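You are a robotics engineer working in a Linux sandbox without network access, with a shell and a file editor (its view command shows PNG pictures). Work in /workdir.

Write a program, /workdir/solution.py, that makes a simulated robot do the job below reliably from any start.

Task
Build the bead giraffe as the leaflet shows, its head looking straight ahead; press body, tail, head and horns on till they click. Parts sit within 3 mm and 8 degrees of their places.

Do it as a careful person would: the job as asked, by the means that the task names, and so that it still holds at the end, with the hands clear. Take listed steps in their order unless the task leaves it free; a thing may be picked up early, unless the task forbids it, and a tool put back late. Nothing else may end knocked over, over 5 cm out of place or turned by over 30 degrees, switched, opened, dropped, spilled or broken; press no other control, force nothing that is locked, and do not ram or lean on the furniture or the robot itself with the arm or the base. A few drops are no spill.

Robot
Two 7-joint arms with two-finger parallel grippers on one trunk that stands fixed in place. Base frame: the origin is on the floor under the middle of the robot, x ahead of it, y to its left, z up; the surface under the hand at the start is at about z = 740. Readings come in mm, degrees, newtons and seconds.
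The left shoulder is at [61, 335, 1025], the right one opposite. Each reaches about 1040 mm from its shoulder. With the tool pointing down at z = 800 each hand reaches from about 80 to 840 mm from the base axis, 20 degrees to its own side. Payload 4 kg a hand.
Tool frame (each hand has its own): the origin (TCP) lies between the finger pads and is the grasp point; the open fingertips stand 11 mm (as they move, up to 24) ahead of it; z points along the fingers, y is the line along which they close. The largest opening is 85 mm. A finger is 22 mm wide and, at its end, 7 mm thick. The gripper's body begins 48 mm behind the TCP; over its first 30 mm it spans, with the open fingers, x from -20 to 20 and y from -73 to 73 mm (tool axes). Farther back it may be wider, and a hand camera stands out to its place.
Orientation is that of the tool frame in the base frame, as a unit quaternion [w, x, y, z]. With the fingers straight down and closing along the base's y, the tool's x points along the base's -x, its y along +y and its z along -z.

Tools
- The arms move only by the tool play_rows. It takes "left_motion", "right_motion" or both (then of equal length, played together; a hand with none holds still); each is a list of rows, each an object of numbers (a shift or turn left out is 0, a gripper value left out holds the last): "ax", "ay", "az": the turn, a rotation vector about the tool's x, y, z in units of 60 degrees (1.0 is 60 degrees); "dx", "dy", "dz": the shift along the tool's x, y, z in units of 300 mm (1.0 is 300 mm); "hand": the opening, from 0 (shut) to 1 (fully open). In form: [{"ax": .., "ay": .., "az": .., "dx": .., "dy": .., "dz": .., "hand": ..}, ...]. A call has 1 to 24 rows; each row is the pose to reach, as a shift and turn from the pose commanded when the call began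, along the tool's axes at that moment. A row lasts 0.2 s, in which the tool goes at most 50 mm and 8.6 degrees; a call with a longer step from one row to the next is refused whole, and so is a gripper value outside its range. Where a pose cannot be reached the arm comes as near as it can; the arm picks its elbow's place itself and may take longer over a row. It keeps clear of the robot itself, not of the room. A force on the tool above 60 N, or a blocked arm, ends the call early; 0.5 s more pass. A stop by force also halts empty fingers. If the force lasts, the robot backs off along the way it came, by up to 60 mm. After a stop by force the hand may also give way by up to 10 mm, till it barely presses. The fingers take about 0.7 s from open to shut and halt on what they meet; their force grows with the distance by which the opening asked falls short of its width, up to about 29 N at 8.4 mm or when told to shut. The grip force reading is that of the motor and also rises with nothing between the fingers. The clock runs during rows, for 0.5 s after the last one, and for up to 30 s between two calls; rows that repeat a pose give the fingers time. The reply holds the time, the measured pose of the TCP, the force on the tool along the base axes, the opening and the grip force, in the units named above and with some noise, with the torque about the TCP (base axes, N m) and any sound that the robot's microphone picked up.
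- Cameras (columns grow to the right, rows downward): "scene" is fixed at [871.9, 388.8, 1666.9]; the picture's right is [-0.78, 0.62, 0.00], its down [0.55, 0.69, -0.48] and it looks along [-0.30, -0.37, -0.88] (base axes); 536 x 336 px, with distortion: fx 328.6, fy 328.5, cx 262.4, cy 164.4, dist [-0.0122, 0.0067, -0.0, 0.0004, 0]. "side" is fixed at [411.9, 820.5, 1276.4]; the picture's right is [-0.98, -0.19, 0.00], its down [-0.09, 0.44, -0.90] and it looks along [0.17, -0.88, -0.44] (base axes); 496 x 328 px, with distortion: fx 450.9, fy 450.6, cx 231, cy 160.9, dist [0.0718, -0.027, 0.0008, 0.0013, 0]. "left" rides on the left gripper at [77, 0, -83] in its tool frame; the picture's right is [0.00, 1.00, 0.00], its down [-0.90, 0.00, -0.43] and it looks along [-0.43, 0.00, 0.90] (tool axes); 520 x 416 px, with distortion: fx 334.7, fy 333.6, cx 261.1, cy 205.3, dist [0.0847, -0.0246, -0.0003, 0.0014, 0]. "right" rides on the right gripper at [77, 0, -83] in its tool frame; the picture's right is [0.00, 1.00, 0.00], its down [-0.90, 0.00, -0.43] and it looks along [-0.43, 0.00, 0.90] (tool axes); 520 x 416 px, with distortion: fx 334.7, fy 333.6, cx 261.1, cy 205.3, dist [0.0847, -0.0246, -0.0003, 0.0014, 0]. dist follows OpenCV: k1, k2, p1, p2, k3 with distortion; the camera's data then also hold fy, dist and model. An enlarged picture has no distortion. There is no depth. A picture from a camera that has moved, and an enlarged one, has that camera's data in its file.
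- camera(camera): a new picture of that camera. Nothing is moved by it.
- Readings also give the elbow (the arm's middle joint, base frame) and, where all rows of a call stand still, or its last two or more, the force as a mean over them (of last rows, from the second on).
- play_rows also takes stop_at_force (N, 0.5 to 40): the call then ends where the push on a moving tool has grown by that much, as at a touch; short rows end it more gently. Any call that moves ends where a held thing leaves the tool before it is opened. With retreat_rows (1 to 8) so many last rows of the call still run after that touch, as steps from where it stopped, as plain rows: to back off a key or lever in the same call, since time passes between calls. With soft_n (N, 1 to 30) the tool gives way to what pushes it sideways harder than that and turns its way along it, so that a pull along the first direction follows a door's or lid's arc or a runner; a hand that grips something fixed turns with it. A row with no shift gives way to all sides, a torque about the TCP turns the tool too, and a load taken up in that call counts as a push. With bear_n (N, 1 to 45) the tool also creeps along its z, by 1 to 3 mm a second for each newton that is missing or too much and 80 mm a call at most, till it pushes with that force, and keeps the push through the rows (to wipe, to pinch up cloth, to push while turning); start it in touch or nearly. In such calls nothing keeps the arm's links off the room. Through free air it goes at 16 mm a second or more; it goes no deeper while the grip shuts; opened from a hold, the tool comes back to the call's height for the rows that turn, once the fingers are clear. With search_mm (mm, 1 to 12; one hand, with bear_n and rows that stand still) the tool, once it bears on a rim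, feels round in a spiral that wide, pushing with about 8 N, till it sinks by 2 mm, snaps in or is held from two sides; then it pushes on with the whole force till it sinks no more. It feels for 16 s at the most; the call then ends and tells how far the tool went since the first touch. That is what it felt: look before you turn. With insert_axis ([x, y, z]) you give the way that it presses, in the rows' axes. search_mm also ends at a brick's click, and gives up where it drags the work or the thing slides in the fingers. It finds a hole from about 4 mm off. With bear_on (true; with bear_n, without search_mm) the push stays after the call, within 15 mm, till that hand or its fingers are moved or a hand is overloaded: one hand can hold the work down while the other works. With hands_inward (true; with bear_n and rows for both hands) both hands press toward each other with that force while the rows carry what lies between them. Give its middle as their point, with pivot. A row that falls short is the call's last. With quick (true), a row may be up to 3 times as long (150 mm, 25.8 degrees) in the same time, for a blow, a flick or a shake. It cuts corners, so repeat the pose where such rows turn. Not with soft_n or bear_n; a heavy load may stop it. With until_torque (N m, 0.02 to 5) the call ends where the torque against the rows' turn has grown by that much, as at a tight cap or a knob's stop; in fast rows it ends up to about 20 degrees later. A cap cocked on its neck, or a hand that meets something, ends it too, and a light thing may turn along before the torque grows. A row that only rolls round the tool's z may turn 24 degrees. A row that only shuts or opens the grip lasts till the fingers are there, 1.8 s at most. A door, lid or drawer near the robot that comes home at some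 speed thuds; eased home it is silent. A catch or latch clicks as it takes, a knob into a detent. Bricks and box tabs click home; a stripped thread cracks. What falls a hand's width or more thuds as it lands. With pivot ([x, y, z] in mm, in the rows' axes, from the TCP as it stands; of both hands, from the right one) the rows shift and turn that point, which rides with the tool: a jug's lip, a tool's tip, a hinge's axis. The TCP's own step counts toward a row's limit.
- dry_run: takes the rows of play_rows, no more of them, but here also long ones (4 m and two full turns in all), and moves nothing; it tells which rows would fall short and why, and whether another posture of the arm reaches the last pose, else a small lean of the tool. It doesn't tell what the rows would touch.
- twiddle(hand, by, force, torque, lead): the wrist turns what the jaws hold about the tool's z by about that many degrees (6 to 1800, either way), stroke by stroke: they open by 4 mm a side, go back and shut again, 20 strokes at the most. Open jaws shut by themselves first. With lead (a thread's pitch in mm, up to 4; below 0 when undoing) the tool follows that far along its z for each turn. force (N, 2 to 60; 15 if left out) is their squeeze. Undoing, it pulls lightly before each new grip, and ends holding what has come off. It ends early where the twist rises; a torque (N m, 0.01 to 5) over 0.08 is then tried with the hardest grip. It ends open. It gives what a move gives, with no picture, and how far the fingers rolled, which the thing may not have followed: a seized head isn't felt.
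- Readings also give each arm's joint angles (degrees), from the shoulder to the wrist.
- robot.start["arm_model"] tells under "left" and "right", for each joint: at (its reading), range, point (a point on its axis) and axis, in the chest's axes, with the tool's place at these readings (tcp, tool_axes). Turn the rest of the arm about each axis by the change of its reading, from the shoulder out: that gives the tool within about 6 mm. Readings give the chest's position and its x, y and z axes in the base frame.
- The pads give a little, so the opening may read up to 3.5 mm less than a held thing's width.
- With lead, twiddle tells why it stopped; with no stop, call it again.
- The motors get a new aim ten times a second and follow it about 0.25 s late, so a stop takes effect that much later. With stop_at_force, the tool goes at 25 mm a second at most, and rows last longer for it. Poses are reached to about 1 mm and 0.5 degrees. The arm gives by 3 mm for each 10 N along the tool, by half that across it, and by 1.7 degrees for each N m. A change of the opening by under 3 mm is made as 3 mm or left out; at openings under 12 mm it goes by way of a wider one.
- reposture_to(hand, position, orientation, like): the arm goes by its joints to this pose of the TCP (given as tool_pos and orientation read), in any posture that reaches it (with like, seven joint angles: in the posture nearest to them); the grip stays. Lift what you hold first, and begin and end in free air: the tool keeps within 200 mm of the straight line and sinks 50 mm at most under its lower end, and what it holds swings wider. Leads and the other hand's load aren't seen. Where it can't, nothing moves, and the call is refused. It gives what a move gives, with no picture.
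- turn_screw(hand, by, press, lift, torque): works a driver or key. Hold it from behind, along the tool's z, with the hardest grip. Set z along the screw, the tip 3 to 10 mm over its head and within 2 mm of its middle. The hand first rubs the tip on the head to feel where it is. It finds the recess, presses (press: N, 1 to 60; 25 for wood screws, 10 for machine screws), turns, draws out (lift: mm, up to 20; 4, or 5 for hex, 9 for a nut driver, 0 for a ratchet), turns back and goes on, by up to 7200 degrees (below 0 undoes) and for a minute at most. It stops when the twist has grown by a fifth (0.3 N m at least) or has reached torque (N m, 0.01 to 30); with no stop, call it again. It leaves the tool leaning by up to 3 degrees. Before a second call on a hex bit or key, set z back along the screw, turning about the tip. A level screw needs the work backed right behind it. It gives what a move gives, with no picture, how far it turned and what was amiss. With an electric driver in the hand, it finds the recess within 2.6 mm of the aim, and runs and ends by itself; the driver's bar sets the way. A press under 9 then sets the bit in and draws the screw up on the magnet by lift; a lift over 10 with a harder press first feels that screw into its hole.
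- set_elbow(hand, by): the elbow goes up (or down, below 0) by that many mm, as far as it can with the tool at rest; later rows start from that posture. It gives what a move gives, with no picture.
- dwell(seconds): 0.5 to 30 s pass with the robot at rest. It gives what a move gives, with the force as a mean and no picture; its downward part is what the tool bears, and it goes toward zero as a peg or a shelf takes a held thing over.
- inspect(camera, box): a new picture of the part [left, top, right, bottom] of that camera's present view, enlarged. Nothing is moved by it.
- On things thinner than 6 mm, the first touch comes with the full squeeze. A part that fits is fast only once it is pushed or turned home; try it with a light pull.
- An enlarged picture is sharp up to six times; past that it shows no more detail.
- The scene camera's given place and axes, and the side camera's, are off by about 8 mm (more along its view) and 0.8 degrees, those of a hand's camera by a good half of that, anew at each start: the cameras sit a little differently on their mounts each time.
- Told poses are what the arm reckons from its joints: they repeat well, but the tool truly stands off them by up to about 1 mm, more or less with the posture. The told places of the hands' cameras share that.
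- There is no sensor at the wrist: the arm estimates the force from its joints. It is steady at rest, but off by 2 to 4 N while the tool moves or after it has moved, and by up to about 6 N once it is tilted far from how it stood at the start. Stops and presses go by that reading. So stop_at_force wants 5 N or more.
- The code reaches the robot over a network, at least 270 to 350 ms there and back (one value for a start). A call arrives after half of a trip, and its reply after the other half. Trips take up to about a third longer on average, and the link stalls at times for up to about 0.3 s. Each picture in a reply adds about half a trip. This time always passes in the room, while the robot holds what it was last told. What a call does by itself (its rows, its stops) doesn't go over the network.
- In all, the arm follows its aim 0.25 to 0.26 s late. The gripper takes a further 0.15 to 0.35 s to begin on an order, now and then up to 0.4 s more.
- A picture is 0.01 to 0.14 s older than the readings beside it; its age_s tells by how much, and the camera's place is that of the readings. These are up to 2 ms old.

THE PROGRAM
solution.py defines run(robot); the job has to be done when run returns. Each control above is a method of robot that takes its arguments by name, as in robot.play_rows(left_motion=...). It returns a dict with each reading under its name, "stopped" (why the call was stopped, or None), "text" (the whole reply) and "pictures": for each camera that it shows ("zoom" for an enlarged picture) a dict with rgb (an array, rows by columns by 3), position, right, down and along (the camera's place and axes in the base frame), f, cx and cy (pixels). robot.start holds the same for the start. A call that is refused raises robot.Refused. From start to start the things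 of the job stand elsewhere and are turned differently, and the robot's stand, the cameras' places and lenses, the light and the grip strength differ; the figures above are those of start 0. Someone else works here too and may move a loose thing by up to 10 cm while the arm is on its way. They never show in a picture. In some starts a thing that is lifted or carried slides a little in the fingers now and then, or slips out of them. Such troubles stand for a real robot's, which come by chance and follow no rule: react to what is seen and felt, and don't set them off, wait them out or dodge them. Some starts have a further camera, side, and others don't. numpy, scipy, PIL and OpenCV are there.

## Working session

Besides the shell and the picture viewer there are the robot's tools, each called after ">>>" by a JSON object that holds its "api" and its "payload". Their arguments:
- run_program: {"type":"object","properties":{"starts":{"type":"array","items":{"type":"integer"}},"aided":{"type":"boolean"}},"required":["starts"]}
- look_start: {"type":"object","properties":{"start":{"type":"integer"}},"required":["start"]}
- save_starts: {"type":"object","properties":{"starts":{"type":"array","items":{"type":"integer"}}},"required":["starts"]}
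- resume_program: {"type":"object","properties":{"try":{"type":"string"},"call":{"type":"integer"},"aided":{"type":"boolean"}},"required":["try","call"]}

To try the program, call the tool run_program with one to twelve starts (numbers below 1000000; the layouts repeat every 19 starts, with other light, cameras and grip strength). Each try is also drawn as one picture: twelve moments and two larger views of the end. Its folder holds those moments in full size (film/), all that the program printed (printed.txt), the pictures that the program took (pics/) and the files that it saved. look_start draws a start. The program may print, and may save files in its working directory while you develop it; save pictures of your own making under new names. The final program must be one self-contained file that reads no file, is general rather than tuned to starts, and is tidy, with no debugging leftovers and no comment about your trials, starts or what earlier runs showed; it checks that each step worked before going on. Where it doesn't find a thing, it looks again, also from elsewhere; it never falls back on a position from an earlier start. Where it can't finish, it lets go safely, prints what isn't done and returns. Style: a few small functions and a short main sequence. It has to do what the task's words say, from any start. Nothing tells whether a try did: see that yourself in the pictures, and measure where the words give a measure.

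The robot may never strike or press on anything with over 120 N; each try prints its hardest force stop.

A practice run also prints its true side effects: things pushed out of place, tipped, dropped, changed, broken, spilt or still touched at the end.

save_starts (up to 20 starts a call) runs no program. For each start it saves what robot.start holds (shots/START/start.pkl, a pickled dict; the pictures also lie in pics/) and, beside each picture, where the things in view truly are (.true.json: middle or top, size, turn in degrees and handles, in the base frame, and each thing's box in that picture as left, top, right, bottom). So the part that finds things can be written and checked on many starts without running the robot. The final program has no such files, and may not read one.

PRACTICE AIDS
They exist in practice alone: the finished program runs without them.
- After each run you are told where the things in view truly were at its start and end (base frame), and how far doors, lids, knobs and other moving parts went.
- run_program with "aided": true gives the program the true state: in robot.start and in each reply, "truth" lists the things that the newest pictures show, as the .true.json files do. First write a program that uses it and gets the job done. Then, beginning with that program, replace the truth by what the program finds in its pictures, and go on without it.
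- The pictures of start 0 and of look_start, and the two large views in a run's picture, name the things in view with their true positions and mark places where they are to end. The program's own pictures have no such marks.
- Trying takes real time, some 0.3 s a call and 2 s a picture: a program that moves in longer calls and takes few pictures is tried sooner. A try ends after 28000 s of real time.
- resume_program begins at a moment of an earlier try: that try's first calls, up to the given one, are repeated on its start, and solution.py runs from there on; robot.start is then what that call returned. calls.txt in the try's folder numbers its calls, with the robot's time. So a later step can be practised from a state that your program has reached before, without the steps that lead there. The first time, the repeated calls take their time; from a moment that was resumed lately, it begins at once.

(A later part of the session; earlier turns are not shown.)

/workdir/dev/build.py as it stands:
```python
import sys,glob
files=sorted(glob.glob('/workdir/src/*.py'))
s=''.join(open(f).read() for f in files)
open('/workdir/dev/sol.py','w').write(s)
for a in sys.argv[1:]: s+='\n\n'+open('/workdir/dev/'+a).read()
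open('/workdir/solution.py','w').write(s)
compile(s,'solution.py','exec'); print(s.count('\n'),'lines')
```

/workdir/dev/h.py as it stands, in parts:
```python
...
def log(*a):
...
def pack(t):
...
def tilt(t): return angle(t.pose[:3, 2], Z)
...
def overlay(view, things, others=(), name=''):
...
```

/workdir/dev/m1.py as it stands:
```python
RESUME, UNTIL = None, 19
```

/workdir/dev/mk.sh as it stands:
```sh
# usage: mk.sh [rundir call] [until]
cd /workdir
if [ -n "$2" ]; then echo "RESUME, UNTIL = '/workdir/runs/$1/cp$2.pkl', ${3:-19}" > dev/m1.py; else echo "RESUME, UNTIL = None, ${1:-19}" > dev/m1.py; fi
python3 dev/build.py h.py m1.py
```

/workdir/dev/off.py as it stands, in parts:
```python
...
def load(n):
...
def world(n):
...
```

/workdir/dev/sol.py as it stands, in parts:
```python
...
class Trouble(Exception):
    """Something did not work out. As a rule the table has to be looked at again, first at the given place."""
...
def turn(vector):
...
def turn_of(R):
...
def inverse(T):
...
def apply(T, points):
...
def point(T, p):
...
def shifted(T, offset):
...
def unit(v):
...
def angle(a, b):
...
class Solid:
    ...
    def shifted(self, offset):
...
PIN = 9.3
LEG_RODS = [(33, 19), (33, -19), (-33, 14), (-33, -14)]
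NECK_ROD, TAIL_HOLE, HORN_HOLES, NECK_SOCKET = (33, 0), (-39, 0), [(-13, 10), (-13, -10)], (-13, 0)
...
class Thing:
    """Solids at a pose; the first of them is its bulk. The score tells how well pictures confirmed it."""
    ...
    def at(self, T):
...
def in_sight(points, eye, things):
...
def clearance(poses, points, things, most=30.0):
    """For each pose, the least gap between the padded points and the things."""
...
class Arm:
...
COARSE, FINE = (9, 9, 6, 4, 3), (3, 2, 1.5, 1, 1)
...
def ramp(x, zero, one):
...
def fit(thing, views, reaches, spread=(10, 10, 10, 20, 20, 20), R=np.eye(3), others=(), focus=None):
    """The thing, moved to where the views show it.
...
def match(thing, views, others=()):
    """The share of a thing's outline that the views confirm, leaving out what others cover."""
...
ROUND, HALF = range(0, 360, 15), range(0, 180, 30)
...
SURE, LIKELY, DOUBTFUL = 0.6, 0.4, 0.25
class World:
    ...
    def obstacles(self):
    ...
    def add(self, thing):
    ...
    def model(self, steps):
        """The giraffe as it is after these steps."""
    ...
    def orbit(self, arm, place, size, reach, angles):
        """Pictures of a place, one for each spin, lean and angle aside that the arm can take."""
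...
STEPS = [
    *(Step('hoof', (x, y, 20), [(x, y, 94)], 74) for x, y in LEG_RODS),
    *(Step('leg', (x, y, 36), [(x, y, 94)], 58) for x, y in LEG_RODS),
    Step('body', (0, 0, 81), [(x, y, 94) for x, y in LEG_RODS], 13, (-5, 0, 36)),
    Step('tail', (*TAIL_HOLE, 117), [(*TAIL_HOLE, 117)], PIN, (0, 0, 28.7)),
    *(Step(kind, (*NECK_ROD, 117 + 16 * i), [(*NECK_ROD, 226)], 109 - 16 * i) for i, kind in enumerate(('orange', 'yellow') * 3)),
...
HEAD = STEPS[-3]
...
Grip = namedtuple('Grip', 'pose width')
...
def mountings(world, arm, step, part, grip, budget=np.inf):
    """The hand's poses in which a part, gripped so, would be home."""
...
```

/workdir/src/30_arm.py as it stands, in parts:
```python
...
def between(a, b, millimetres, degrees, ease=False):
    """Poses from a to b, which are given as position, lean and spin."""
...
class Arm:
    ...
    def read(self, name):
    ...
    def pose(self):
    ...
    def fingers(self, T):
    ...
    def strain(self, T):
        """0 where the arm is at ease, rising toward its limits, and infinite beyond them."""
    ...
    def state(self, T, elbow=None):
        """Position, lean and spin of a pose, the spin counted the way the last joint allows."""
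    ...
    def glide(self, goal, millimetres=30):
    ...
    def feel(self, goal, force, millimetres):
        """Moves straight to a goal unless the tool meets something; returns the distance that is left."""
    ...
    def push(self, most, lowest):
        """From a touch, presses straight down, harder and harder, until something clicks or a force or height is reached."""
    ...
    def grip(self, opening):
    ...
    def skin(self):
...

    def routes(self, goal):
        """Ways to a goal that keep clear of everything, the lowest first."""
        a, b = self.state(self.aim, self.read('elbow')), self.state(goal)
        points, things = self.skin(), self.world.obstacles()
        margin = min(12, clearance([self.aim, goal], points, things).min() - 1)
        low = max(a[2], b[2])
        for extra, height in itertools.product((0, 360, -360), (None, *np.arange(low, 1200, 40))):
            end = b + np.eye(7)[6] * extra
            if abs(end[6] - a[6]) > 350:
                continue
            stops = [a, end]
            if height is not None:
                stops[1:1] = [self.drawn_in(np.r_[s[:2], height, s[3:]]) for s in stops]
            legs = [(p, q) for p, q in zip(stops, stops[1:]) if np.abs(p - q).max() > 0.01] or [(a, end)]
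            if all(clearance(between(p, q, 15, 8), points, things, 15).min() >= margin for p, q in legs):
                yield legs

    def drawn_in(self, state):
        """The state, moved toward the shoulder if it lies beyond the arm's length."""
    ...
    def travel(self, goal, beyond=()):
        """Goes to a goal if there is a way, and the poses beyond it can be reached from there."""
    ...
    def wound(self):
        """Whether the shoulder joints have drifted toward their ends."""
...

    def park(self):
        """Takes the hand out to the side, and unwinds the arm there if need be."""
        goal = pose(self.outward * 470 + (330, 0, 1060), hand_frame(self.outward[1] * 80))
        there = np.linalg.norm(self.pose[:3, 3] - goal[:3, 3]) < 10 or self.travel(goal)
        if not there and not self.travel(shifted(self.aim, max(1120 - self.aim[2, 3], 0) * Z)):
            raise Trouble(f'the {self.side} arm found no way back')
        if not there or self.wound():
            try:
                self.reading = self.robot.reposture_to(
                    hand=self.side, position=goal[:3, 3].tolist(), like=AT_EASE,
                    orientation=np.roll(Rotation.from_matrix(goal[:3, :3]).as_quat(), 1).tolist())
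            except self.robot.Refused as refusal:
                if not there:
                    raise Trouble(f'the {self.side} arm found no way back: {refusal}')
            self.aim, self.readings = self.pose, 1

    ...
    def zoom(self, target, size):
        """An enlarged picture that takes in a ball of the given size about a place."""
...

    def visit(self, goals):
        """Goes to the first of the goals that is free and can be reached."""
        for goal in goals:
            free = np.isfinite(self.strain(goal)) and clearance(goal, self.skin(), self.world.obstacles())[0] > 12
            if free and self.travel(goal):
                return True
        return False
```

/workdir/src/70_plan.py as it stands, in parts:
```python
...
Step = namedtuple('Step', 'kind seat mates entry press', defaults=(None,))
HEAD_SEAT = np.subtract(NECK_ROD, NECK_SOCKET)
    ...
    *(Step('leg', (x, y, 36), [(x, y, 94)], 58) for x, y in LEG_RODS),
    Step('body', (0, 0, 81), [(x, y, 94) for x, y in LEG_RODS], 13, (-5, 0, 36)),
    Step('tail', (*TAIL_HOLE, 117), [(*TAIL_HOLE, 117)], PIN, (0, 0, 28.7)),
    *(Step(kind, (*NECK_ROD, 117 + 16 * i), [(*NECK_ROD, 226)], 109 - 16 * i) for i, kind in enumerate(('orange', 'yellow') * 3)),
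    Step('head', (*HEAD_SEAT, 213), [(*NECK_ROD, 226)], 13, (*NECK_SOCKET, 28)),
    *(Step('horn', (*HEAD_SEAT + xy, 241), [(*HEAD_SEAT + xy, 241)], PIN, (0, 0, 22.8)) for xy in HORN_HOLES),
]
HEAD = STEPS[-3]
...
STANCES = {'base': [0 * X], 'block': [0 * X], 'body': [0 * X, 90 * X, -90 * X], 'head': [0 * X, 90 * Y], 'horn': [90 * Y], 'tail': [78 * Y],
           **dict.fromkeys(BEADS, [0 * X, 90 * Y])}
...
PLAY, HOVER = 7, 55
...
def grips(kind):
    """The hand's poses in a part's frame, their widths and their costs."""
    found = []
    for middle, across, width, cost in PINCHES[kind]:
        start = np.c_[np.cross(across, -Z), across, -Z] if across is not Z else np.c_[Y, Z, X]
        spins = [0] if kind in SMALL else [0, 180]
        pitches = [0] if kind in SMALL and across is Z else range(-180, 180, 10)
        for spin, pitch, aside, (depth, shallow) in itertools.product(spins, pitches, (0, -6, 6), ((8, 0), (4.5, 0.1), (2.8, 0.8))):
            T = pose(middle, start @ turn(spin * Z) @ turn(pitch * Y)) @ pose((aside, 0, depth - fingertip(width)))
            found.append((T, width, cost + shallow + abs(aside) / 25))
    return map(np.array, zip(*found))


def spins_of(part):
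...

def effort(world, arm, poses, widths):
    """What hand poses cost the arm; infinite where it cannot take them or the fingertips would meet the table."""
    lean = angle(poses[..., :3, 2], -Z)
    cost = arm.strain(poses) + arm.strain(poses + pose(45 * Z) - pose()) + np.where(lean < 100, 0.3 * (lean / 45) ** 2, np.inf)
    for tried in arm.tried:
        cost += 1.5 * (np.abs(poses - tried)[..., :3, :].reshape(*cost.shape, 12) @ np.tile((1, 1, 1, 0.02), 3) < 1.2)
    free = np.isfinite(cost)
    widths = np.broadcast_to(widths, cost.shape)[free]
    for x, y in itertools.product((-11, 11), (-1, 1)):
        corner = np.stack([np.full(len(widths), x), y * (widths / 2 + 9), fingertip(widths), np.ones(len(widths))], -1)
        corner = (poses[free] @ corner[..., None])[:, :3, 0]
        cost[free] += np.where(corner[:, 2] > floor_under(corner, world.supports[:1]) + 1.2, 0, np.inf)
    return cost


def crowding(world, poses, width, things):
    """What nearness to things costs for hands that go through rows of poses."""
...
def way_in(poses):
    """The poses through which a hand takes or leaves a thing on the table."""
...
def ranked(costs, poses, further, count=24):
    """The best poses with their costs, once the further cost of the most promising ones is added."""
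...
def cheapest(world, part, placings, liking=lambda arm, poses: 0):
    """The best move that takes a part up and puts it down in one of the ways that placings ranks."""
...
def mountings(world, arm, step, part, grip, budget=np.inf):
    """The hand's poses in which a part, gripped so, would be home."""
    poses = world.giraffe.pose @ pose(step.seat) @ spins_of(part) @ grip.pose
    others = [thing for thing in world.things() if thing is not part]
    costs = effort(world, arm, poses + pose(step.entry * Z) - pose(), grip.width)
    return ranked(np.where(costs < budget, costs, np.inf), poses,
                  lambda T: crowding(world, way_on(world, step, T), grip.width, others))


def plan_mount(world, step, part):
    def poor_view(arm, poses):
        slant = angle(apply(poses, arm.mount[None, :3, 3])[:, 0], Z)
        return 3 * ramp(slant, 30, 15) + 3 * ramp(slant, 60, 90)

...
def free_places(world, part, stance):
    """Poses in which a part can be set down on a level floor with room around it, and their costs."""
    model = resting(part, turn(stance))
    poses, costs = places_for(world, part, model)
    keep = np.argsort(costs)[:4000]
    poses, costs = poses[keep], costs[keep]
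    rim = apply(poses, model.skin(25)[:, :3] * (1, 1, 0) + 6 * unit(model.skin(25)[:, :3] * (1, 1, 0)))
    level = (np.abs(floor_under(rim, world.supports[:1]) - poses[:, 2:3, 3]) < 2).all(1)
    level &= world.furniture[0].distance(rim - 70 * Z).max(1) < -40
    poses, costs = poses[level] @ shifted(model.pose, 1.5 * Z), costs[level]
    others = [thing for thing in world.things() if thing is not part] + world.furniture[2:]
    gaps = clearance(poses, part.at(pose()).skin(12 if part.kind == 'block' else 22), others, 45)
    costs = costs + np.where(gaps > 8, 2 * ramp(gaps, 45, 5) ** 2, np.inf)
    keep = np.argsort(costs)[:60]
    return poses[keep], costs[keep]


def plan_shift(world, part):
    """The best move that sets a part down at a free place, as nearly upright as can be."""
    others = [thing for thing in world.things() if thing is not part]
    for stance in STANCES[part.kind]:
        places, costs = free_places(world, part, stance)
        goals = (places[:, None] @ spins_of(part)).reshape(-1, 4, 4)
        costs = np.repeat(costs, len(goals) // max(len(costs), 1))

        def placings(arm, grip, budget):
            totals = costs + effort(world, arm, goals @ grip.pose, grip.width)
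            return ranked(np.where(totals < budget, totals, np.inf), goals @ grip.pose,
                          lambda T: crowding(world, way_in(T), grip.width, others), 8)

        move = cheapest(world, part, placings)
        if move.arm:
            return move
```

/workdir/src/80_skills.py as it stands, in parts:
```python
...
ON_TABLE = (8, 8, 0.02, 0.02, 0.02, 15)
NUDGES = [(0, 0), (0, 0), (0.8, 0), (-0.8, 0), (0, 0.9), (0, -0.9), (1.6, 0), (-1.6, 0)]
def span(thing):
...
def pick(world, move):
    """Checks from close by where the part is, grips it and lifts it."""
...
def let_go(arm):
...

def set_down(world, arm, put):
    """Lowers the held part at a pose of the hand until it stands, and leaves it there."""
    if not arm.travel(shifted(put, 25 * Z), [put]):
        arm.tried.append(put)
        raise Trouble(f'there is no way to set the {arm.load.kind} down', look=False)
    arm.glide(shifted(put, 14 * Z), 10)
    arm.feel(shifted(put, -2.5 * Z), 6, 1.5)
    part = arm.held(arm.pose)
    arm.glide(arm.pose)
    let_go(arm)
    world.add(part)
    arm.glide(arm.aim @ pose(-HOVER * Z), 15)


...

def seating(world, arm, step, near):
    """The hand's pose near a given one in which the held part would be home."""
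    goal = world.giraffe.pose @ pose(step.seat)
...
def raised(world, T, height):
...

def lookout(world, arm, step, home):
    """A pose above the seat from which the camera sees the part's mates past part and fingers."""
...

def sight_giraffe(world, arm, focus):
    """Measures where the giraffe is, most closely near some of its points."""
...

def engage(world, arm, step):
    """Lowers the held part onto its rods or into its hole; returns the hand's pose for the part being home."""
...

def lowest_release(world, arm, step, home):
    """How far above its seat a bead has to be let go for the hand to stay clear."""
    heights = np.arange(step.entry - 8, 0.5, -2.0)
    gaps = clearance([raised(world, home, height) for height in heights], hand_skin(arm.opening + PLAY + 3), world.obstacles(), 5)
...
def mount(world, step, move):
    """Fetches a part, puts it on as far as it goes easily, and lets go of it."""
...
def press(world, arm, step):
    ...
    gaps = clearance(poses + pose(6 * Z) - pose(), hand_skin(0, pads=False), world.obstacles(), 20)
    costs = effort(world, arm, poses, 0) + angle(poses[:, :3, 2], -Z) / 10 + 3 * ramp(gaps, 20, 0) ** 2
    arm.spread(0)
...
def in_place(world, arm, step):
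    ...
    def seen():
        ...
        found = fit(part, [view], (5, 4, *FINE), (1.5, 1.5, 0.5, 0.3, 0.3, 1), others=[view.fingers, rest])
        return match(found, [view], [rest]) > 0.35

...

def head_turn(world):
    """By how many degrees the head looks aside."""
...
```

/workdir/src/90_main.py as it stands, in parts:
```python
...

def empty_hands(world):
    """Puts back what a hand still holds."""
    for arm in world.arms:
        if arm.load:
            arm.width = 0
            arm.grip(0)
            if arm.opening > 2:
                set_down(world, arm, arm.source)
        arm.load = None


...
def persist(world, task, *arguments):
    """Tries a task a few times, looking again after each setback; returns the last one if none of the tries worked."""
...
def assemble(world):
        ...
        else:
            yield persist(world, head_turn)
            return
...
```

```bash
cd /workdir && cp -r src src_025 && python3 - <<'EOF'
import re
def sub(path, old, new, n=1):
    s=open(path).read(); assert s.count(old)>=1, (path, old); assert n!=1 or s.count(old)==1, (path, old, s.count(old))
    open(path,'w').write(s.replace(old,new))
P='src/70_plan.py'
sub(P,"""    Step('body', (0, 0, 81), [(x, y, 94) for x, y in LEG_RODS], 13, (-5, 0, 36)),
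    Step('tail', (*TAIL_HOLE, 117), [(*TAIL_HOLE, 117)], PIN, (0, 0, 28.7)),
    *(Step(kind, (*NECK_ROD, 117 + 16 * i), [(*NECK_ROD, 226)], 109 - 16 * i) for i, kind in enumerate(('orange', 'yellow') * 3)),
    Step('head', (*HEAD_SEAT, 213), [(*NECK_ROD, 226)], 13, (*NECK_SOCKET, 28)),
    *(Step('horn', (*HEAD_SEAT + xy, 241), [(*HEAD_SEAT + xy, 241)], PIN, (0, 0, 22.8)) for xy in HORN_HOLES),
""","""    Step('body', (0, 0, 81.5), [(x, y, 94) for x, y in LEG_RODS], 12.5, (-5, 0, 36)),
    Step('tail', (*TAIL_HOLE, 117.5), [(*TAIL_HOLE, 117.5)], PIN, (0, 0, 28.7)),
    *(Step(kind, (*NECK_ROD, 117.5 + 16 * i), [(*NECK_ROD, 226.5)], 109 - 16 * i) for i, kind in enumerate(('orange', 'yellow') * 3)),
    Step('head', (*HEAD_SEAT, 214), [(*NECK_ROD, 226.5)], 12.5, (*NECK_SOCKET, 28)),
    *(Step('horn', (*HEAD_SEAT + xy, 242), [(*HEAD_SEAT + xy, 242)], PIN, (0, 0, 22.8)) for xy in HORN_HOLES),
""")
sub(P,"""        for spin, pitch, aside, (depth, shallow) in itertools.product(spins, pitches, (0, -6, 6), ((8, 0), (4.5, 0.1), (2.8, 0.8))):
""","""        asides = (0, -6, 6, -7.5, 7.5) if kind == 'horn' else (0, -6, 6)
        for spin, pitch, aside, (depth, shallow) in itertools.product(spins, pitches, asides, ((8, 0), (4.5, 0.1), (2.8, 0.8))):
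""")
sub(P,"""def effort(world, arm, poses, widths):
    \"\"\"What hand poses cost the arm; infinite where it cannot take them or the fingertips would meet the table.\"\"\"
    lean = angle(poses[..., :3, 2], -Z)
    cost = arm.strain(poses) + arm.strain(poses + pose(45 * Z) - pose()) + np.where(lean < 100, 0.3 * (lean / 45) ** 2, np.inf)
""","""def effort(world, arm, poses, widths, back=HOVER):
    \"\"\"What hand poses cost the arm; infinite where it cannot take or leave them, or the fingertips would meet the table.\"\"\"
    lean = angle(poses[..., :3, 2], -Z)
    cost = arm.strain(poses + pose(45 * Z) - pose()) + (arm.strain(poses) + arm.strain(poses @ pose(-back * Z))) / 2
    cost += np.where(lean < 100, 0.3 * (lean / 45) ** 2, np.inf)
""")
sub(P,"poses + pose(step.entry * Z) - pose(), grip.width)","poses + pose(step.entry * Z) - pose(), grip.width, 0)")
sub(P,"return 3 * ramp(slant, 30, 15) + 3 * ramp(slant, 60, 90)","return 3 * ramp(slant, 30, 15) + 3 * ramp(slant, 60, 90) + 6 * ramp(slant, 95, 110)")
sub(P,"""def plan_shift(world, part):
    \"\"\"The best move that sets a part down at a free place, as nearly upright as can be.\"\"\"
    others = [thing for thing in world.things() if thing is not part]
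    for stance in STANCES[part.kind]:
        places, costs = free_places(world, part, stance)
        goals = (places[:, None] @ spins_of(part)).reshape(-1, 4, 4)
        costs = np.repeat(costs, len(goals) // max(len(costs), 1))

        def placings(arm, grip, budget):
            totals = costs + effort(world, arm, goals @ grip.pose, grip.width)
            return ranked(np.where(totals < budget, totals, np.inf), goals @ grip.pose,
                          lambda T: crowding(world, way_in(T), grip.width, others), 8)

        move = cheapest(world, part, placings)
        if move.arm:
            return move
""","""def placer(world, part, stance):
    \"\"\"A function that ranks the hand's poses for setting a part down in a stance.\"\"\"
    others = [thing for thing in world.things() if thing is not part]
    places, costs = free_places(world, part, stance)
    goals, costs = (places[:, None] @ spins_of(part)).reshape(-1, 4, 4), np.repeat(costs, len(spins_of(part)))

    def placings(arm, grip, budget=np.inf):
        totals = costs + effort(world, arm, goals @ grip.pose, grip.width)
        return ranked(np.where(totals < budget, totals, np.inf), goals @ grip.pose,
                      lambda T: crowding(world, way_in(T), grip.width, others), 8)

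    return placings


def plan_shift(world, part):
    \"\"\"The best move that sets a part down at a free place, as nearly upright as can be.\"\"\"
    moves = (cheapest(world, part, placer(world, part, stance)) for stance in STANCES[part.kind])
    return next((move for move in moves if move.arm), None)
""")
sub(P,"""    costs = costs + np.where(gaps > 8, 2 * ramp(gaps, 45, 5) ** 2, np.inf)
""","""    costs = costs + np.where(gaps > 8, 2 * ramp(gaps, 45, 5) ** 2, np.inf)
    if part.kind != 'base':
        costs += len(world.built) / 12 * ramp(np.linalg.norm(poses[:, :3, 3] - world.giraffe.centre, axis=1), 240, 120)
""")

P='src/30_arm.py'
sub(P,"""        \"\"\"Ways to a goal that keep clear of everything, the lowest first.\"\"\"
        a, b = self.state(self.aim, self.read('elbow')), self.state(goal)
        points, things = self.skin(), self.world.obstacles()
        margin = min(12, clearance([self.aim, goal], points, things).min() - 1)
        low = max(a[2], b[2])
        for extra, height in itertools.product((0, 360, -360), (None, *np.arange(low, 1200, 40))):
            end = b + np.eye(7)[6] * extra
            if abs(end[6] - a[6]) > 350:
                continue
            stops = [a, end]
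            if height is not None:
                stops[1:1] = [self.drawn_in(np.r_[s[:2], height, s[3:]]) for s in stops]
            legs = [(p, q) for p, q in zip(stops, stops[1:]) if np.abs(p - q).max() > 0.01] or [(a, end)]
            if all(clearance(between(p, q, 15, 8), points, things, 15).min() >= margin for p, q in legs):
                yield legs
""","""        \"\"\"Ways to a goal that keep clear of everything, the lowest first; the later ones pass closer, or step aside first.\"\"\"
        a, b = self.state(self.aim, self.read('elbow')), self.state(goal)
        points, things = self.skin(), self.world.obstacles()
        room = clearance([self.aim, goal], points, things).min() - 1
        heights = (None, *np.arange(max(a[2], b[2]), 1200, 40))
        for extra, (margin, aside), height in itertools.product((0, 360, -360), ((12, 0), (5, 50), (3, 0)), heights):
            end = b + np.eye(7)[6] * extra
            if abs(end[6] - a[6]) > 350:
                continue
            stops = [a, self.stepped_aside(a, aside), self.stepped_aside(end, aside), end]
            if height is not None:
                stops[2:2] = [self.drawn_in(np.r_[s[:2], height, s[3:]]) for s in stops[1:3]]
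            legs = [(p, q) for p, q in zip(stops, stops[1:]) if np.abs(p - q).max() > 0.01] or [(a, end)]
            if all(clearance(between(p, q, 15, 8), points, things, 15).min() >= min(margin, room) for p, q in legs):
                yield legs

    def stepped_aside(self, state, by):
        \"\"\"The state, moved away from the giraffe if that is near.\"\"\"
        away = (state[:3] - self.world.giraffe.centre) * (1, 1, 0) if self.world.giraffe else 999 * X
        return state + np.r_[by * unit(away) * (np.linalg.norm(away) < 250), np.zeros(4)]
""")
sub(P,"""    def park(self):
        \"\"\"Takes the hand out to the side, and unwinds the arm there if need be.\"\"\"""","""    def park(self, afresh=False):
        \"\"\"Takes the hand out to the side, and unwinds the arm there if need be.\"\"\"""")
sub(P,"if not there or self.wound():","if afresh or not there or self.wound():")
EOF
sed -n '/def travel/,/def wound/p' src/30_arm.py | head -5
```

```text
    def travel(self, goal, beyond=()):
        """Goes to a goal if there is a way, and the poses beyond it can be reached from there."""
        for legs in itertools.islice(self.routes(goal), 0, 12, 2):
            if self.in_reach([T for p, q in legs for T in between(p, q, 150, 40)] + list(beyond)):
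                speed = (47, 8) if self.load is None else (36, 7)
```

```bash
cd /workdir && cat > dev/ed.py <<'EOF'
def sub(path, old, new, n=1):
    path='/workdir/src/'+path
    s=open(path).read(); assert s.count(old)==n, (path, old[:60], s.count(old))
    open(path,'w').write(s.replace(old,new))
def block(path, start, end, new):
    """replace from the line starting with start up to (not including) end"""
    path='/workdir/src/'+path
    s=open(path).read(); i=s.index(start); j=s.index(end,i+1) if end else len(s)
    open(path,'w').write(s[:i]+new+s[j:])
EOF
cd dev && python3 - <<'EOF'
from ed import *
block('30_arm.py','    def routes(self, goal):','    def stepped_aside','''    def ways(self, a, b, margin, aside):
        """The stretches from one state to another that keep a margin from everything, straight or ever higher."""
        points, things = self.skin(), self.world.obstacles()
        for height in (None, *np.arange(max(a[2], b[2]), 1200, 40)):
            stops = [a, self.stepped_aside(a, aside), self.stepped_aside(b, aside), b]
            if height is not None:
                stops[2:2] = [self.drawn_in(np.r_[s[:2], height, s[3:]]) for s in stops[1:3]]
            legs = [(p, q) for p, q in zip(stops, stops[1:]) if np.abs(p - q).max() > 0.01] or [(a, b)]
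            if all(clearance(between(p, q, 15, 8), points, things, 15).min() >= margin for p, q in legs):
                yield legs

    def routes(self, goal):
        """A few ways to a goal for each sense in which the hand can turn; narrow ones only if there are no others."""
        a, b = self.state(self.aim, self.read('elbow')), self.state(goal)
        room = clearance([self.aim, goal], self.skin(), self.world.obstacles()).min() - 1
        for end in b + np.outer((0, 360, -360), np.eye(7)[6]):
            for margin, aside in ((12, 0), (5, 50), (3, 0)) if abs(end[6] - a[6]) < 350 else ():
                legs = None
                for legs in itertools.islice(self.ways(a, end, min(margin, room), aside), 0, 10, 2):
                    yield legs
                if legs:
                    break

''')
sub('30_arm.py',"for legs in itertools.islice(self.routes(goal), 0, 12, 2):","for legs in self.routes(goal):")
sub('30_arm.py',"""    def visit(self, goals):
        \"\"\"Goes to the first of the goals that is free and can be reached.\"\"\"
        for goal in goals:
            free = np.isfinite(self.strain(goal)) and clearance(goal, self.skin(), self.world.obstacles())[0] > 12
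            if free and self.travel(goal):""","""    def visit(self, goals, margin=12):
        \"\"\"Goes to the first of the goals that is free and can be reached.\"\"\"
        for goal in goals:
            free = np.isfinite(self.strain(goal)) and clearance(goal, self.skin(), self.world.obstacles())[0] > margin
            if free and self.travel(goal):""")

P='80_skills.py'
block(P,'def set_down(','def seating(','''def set_down(world, arm, puts):
    """Lowers the held part until it stands, at the first of these poses of the hand that can be reached, and leaves it there."""
    for put in puts:
        if arm.travel(shifted(put, 25 * Z), [put, put @ pose(-HOVER * Z)]):
            break
        arm.tried.append(put)
    else:
        raise Trouble(f'there is no way to set the {arm.load.kind} down', look=False)
    arm.glide(shifted(put, 14 * Z), 10)
    arm.feel(shifted(put, -2.5 * Z), 6, 1.5)
    part = arm.held(arm.pose)
    arm.glide(arm.pose)
    let_go(arm)
    world.add(part)
    arm.glide(arm.aim @ pose(-HOVER * Z), 15)


def put_back(world, arm):
    """Sets the held part down where it came from, or else wherever it can be."""
    part, grip = arm.held(arm.source), Grip(inverse(arm.load.pose), arm.opening)
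    elsewhere = (put for stance in STANCES[part.kind] for _, put in placer(world, part, stance)(arm, grip))
    set_down(world, arm, itertools.chain([arm.source], elsewhere))


def shift(world, move):
    pick(world, move)
    set_down(world, move.arm, [move.put])


''')
block(P,'def lookout(','def sight_giraffe(','''def lookouts(world, arm, step, home):
    """Poses above the seat, beginning with those from which the camera sees the part's mates past part and fingers."""
    mates = apply(world.giraffe.pose, step.mates)
    points = np.concatenate([mates + 6 * axis for axis in (X, Y, -X, -Y, 0 * Z)])
    away = unit((mates.mean(0) - point(home, arm.mount[:3, 3])) * (1, 1, 0))
    poses = [shifted(raised(world, home, step.entry + up), back * away)
             for up, back in sorted(itertools.product((22, 32, 45), (0, 12, 25, 40, 60, 80)), key=sum)]
    return sorted(poses, key=lambda T: -in_sight(points, point(T, arm.mount[:3, 3]), [arm.held(T), arm.fingers(T)]).sum())


def showcases(world, arm, step, home):
    """Poses near the seat, beginning with those in which the camera sees nothing but the table behind the held part."""
    def clutter(T):
        eye, points = point(T, arm.mount[:3, 3]), apply(T, rim)
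        return 1 - in_sight(eye + 8 * (points - eye), eye, things).mean() + np.linalg.norm(T[:3, 3] - home[:3, 3]) / 2000

    rim = arm.load.skin(12)[:, :3]
    rim, things = rim + 6 * unit(rim - arm.load.centre), world.things()
    offsets = [(0, 0, 35), (0, 0, 80)] + [turn(heading * Z) @ (far, 0, 50) for far in (50, 90) for heading in ROUND[::3]]
    return sorted((shifted(raised(world, home, step.entry), offset) for offset in offsets), key=clutter)


def sight_load(world, arm, step):
    """Measures how the part lies in the fingers, most closely where it meets its mates; its height is found by touch."""
    held = arm.held(arm.pose)
    view = arm.zoom(held.centre, span(held) + 22)
    across = arm.pose[:3, 1]
    axes, hiding = np.c_[np.cross(across, Z), across, Z], [view.fingers, world.giraffe]
    mouths = np.subtract(step.mates, step.seat) - step.entry * Z
    near = fit(held, [view], (4, *FINE), (1, 1, 0.02, 0.7, 2, 0.7), axes, hiding, mouths)
    far = fit(held, [view], (*COARSE, 2), (3, 1, 0.02, 3, 6, 3), axes, hiding)
    far = fit(far, [view], FINE, (1, 1, 0.02, 0.7, 2, 0.7), axes, hiding, mouths)
    held = far if match(far, [view]) > match(near, [view]) + 0.05 else near
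    if match(held, [view]) < DOUBTFUL:
        raise Trouble(f'the {held.kind} has slid in the fingers', arm.source[:3, 3])
    arm.load = held.at(inverse(arm.pose) @ held.pose)


''')
block(P,'def engage(','def lowest_release(','''def approach(world, arm, step):
    """Brings the held part near its place; returns the hand's pose in which it would be home."""
    for _, home in mountings(world, arm, step, arm.load, Grip(inverse(arm.load.pose), arm.opening + 2))[:4]:
        if arm.travel(raised(world, home, step.entry + 35), [raised(world, home, step.entry - 9)]):
            return home
        arm.tried.append(raised(world, home, step.entry))
    raise Trouble(f'there is no way to bring the {step.kind} to its place', look=False)


def line_up(world, arm, step, home):
    """Looks at the held part and at its mates; returns the hand's pose in which the part would be home."""
    arm.visit(showcases(world, arm, step, home))
    sight_load(world, arm, step)
    arm.visit(lookouts(world, arm, step, seating(world, arm, step, home)), 5)
    sight_giraffe(world, arm, step.mates)
    return seating(world, arm, step, home)


def engage(world, arm, step):
    """Lowers the held part onto its rods or into its hole; returns the hand's pose for the part being home."""
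    home, depth = approach(world, arm, step), 8 if step.press else 11
    for along, across in NUDGES:
        home = line_up(world, arm, step, home)
        aim = shifted(home, along * unit(np.cross(home[:3, 1], Z)) + across * home[:3, 1])
        rim = raised(world, aim, step.entry)[2, 3]
        arm.glide(raised(world, aim, step.entry + 20), 15)
        arm.glide(raised(world, aim, step.entry + 7), 8)
        arm.feel(raised(world, aim, step.entry - depth), 6, 1)
        early = arm.pose[2, 3] - rim
        if step.kind == 'head' and early < 0.3:  # its socket is snug from the mouth on
            arm.push(22, aim[2, 3])
        log('depth', step.kind, (along, across), round(-early, 1), round(rim - arm.pose[2, 3], 1))
        if arm.pose[2, 3] < rim - depth + 3:
            return aim
        arm.load = arm.load.at(shifted(arm.load.pose, -0.9 * (early + 0.3) * aim[2, :3]))
        arm.glide(raised(world, aim, step.entry + 20), 10)
    raise Trouble(f'the {step.kind} would not go on', arm.source[:3, 3])


''')
sub(P,"heights = np.arange(step.entry - 8, 0.5, -2.0)","heights = np.arange(step.entry - 11, 0.5, -2.0)")
sub(P,"costs = effort(world, arm, poses, 0) +","costs = effort(world, arm, poses, 0, 0) +")
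sub(P,"return match(found, [view], [rest]) > 0.35","return match(found, [view], [rest]) > 0.3")
block(P,'def head_turn(',None,'''def check_head(world):
    """Measures from three sides whether the head looks straight ahead."""
    body, seat = world.model(STEPS[:STEPS.index(HEAD)]), pose(HEAD.seat)
    head = Thing('head', body.pose @ seat)
    views = world.orbit(world.busy, head.centre - 60 * Z, 200, 290, [(20, 14, 0), (110, 14, 0), (200, 14, 0)])
    body = fit(body, views, COARSE + FINE, ON_TABLE, others=[head])
    head = fit(head.at(body.pose @ seat), views, COARSE + FINE, (2, 2, 1, 0.1, 0.1, 15), others=[body])
    aside = turn_of((inverse(body.pose) @ head.pose)[:3, :3])[2]
    log('HEAD', len(views), round(match(body, views, [head]), 2), round(match(head, views), 2), inverse(body.pose @ seat)[:3] @ head.pose[:, 3], round(aside, 1))
    for view in views: overlay(view, [body, head])
    if len(views) < 2 or match(head, views) < DOUBTFUL:
        raise Trouble('the head was not seen well')
    if abs(aside) > 8:
        raise Trouble(f'the head looks {abs(aside):.0f} degrees aside', look=False)


''')
P='90_main.py'
sub(P,"persist(world, head_turn)","persist(world, check_head)")
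sub(P,"""            if arm.opening > 2:
                set_down(world, arm, arm.source)
""","""            if arm.opening > 2:
                arm.park(afresh=True)
                put_back(world, arm)
""")
sub(P,"""    empty_hands(world)
    if trouble.look and""","""    empty_hands(world)
    if not trouble.look:
        world.busy.park(afresh=True)
    if trouble.look and""")
EOF
cd /workdir && python3 dev/build.py && cd dev && time bash all.sh o12.py
```

```text
1726 lines
0 | t16 | SHIFT body l c2.1 w6 lean40/50 b66 | SHIFT orange l c0.7 w24 lean12/10 b26 | SHIFT block r c0.3 w40 lean0/0 b36
1 | t15 | base r c0.9 w44 lean4/0 b16 by 37 4 | SHIFT body r c1.8 w6 lean40/50 b66
2 | t26 | SHIFT leg l c2.3 w18 lean26/70 b29 | SHIFT body l c2.4 w6 lean30/60 b75 | SHIFT yellow r c0.4 w24 lean11/10 b45 | SHIFT orange r c0.8 w24 lean13/10 b26 | SHIFT yellow r c1.1 w24 lean20/20 b145 | SHIFT yellow r c2.2 w24 lean30/60 b21 | SHIFT horn r c2.2 w32 lean0/0 b87
3 | t37 | base r c2.1 w34 lean0/0 b17 by 113 6 | SHIFT body r c2.2 w6 lean40/50 b13 | SHIFT leg r c2.4 w18 lean62/50 b81 | SHIFT yellow l c0.7 w24 lean16/10 b25
4 | t121 | base l c1.0 w34 lean3/0 b17 by 43 9 | SHIFT body l c2.2 w6 lean40/50 b66 | SHIFT horn r c0.5 w12 lean0/0 b48 | SHIFT block r c1.2 w40 lean2/2 b27 | SHIFT orange r c0.7 w24 lean11/10 b26
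5 | t16 | base l c0.5 w34 lean4/0 b37 by 18 0 | SHIFT body r c1.8 w6 lean30/60 b19 | SHIFT head r c0.6 w35 lean5/0 b33 | SHIFT horn r c1.8 w32 lean1/0 b87
6 | t13 | SHIFT hoof l c2.4 w21 lean30/60 b22 | TROUBLE no leg is in sight | SHIFT body l c1.2 w36 lean30/30 b82 | SHIFT body r c1.4 w6 lean50/40 b11 | TROUBLE no head is in sight
7 | t27 | SHIFT body l c2.8 w6 lean30/60 b75 | SHIFT leg l c2.2 w18 lean40/50 b76 | SHIFT head r c2.4 w35 lean50/50 b10 | SHIFT block r c0.2 w40 lean0/0 b36
8 | t19 | SHIFT hoof r c2.2 w21 lean30/60 b22 | SHIFT leg l c3.0 w18 lean25/70 b29 | SHIFT body l c2.2 w6 lean60/30 b50 | SHIFT yellow r c0.5 w24 lean16/10 b25 | TROUBLE no horn is in sight
9 | t10 | SHIFT body l c2.9 w6 lean0/90 b38
10 | t21 | TROUBLE no leg is in sight | SHIFT body l c1.4 w36 lean10/10 b82 | SHIFT body r c1.4 w6 lean40/50 b14 | SHIFT orange l c2.1 w24 lean29/60 b20 | SHIFT head r c1.3 w35 lean30/30 b9 | SHIFT block r c1.0 w40 lean2/2 b43
11 | t85 | base l c1.4 w44 lean17/20 b52 by 69 4 | SHIFT hoof r c2.3 w21 lean30/60 b22 | SHIFT body r c2.1 w6 lean50/40 b58 | SHIFT orange l c0.5 w24 lean18/10 b25
12 | t14 | base r c1.6 w34 lean3/0 b17 by 67 9 | SHIFT block r c1.0 w40 lean0/0 b36 | SHIFT head r c1.1 w35 lean10/10 b26 | SHIFT body r c4.2 w6 lean10/100 b39
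13 | t37 | SHIFT hoof r c2.2 w21 lean30/60 b22 | SHIFT block r c1.0 w40 lean3/3 b43
14 | t8 | SHIFT hoof r c0.7 w21 lean16/10 b26 | SHIFT body l c1.9 w6 lean36/40 b58 | TROUBLE no horn is in sight
15 | t13 | SHIFT body l c0.6 w36 lean0/0 b82 | SHIFT body r c1.4 w6 lean40/50 b14 | SHIFT orange r c0.8 w24 lean13/10 b25
16 | t28 | SHIFT hoof r c0.5 w21 lean19/10 b46 | SHIFT leg l c2.9 w18 lean22/80 b34 | SHIFT orange l c0.7 w24 lean16/10 b44 | SHIFT horn r c2.6 w12 lean1/0 b49
17 | t16 | SHIFT hoof l c0.7 w21 lean14/10 b45 | TROUBLE no leg is in sight | SHIFT head r c1.2 w35 lean10/10 b42 | SHIFT body r c4.1 w6 lean50/40 b9 | SHIFT orange l c2.0 w24 lean40/50 b12 | horn r c3.2 w12 lean1/90 b46 t0
18 | t9 | SHIFT body r c3.0 w6 lean20/70 b25 | SHIFT orange r c0.5 w24 lean15/10 b44 | TROUBLE no orange is in sight
real	5m0.102s
user	8m43.202s
sys	0m1.806s
```

```bash
cd /workdir && cat >> dev/h.py <<'EOF'
def true_of(arm, t):
    c = point(t.pose, [0, 0, 72.5]) if t.kind == 'body' else t.centre
    near = [x for x in getattr(arm.robot, '__dict__', {}).get('truth', []) if np.linalg.norm(np.array(x['centre']) - c) < 15]
    return near and (np.array(near[0]['centre']) - c, near[0]['tilt'], near[0]['yaw'])
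_zoom = Arm.zoom
def zoom(self, target, size):
    self.last = _zoom(self, target, size); return self.last
Arm.zoom = zoom
_sight_load = sight_load
def sight_load(world, arm, step):
    before = arm.load
    try: _sight_load(world, arm, step)
    finally:
        v = arm.last; H = arm.pose; ax = np.c_[np.cross(H[:3, 1], Z), H[:3, 1], Z]
        mouth = (np.subtract(step.mates, step.seat) - step.entry * Z).mean(0)
        tb, ta = true_of(arm, before.at(H @ before.pose)), true_of(arm, arm.held(H))
        log('LOAD', step.kind, v.n, 'mouth', ((point(H @ arm.load.pose, mouth) - point(H @ before.pose, mouth)) @ ax).round(1),
            'turn', (turn_of((H @ arm.load.pose)[:3, :3] @ (H @ before.pose)[:3, :3].T) @ ax).round(1), 'm %.2f' % match(arm.held(H), [v]),
            *(('true-before', tb[0] @ ax, 'after', ta[0] @ ax, 'tilt', tb[1], 'est %.1f' % tilt(arm.held(H))) if tb and ta else ()))
        os.makedirs('dump', exist_ok=True)
        pickle.dump(dict(rgb=v.rgb, told=v.told, f=v.f, centre=v.centre, H=H, opening=arm.opening, white=arm.white, correction=arm.correction, offset=arm.offset, before=pack(before), after=pack(arm.load),
                         giraffe=pack(world.giraffe), step=STEPS.index(step), truth=tb), open(f'dump/{v.n:04d}.pkl', 'wb'))
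EOF
python3 - <<'EOF'
s=open('/workdir/dev/h.py').read()
s=s.replace("for t in list(self.loose)","for t in list(self.loose)")
open('/workdir/dev/h.py','w').write(s)
EOF
cat > dev/sm.sh <<'EOF'
# usage: sm.sh runprefix
for d in /workdir/runs/$1_*; do echo "== $(basename $d) $(grep END $d/log.txt) snaps $(grep -c 'heard.*snap' $d/log.txt) other: $(grep -o 'heard:[^|;]*' $d/log.txt | grep -v snap | sort | uniq -c | tr -s ' \n' ' ')"
grep -E "TROUBLE|^HEAD|REFUSED|Error" $d/log.txt | sed 's/^[0-9]* REFUSED/REFUSED/' | cut -c1-150 | uniq -c | tr -s ' '
grep ^depth $d/log.txt | awk '$NF<8 || $2=="horn" || $2=="tail" {printf "%s%s%s%s ", $2,$3,$4,$NF}'; echo
grep "fit seen" $d/log.txt | awk '{split($3,a,"["); if ($NF<0.45) printf "%s %s; ", a[1], $NF}'; echo
done
EOF
bash dev/mk.sh
```

```text
1879 lines
```

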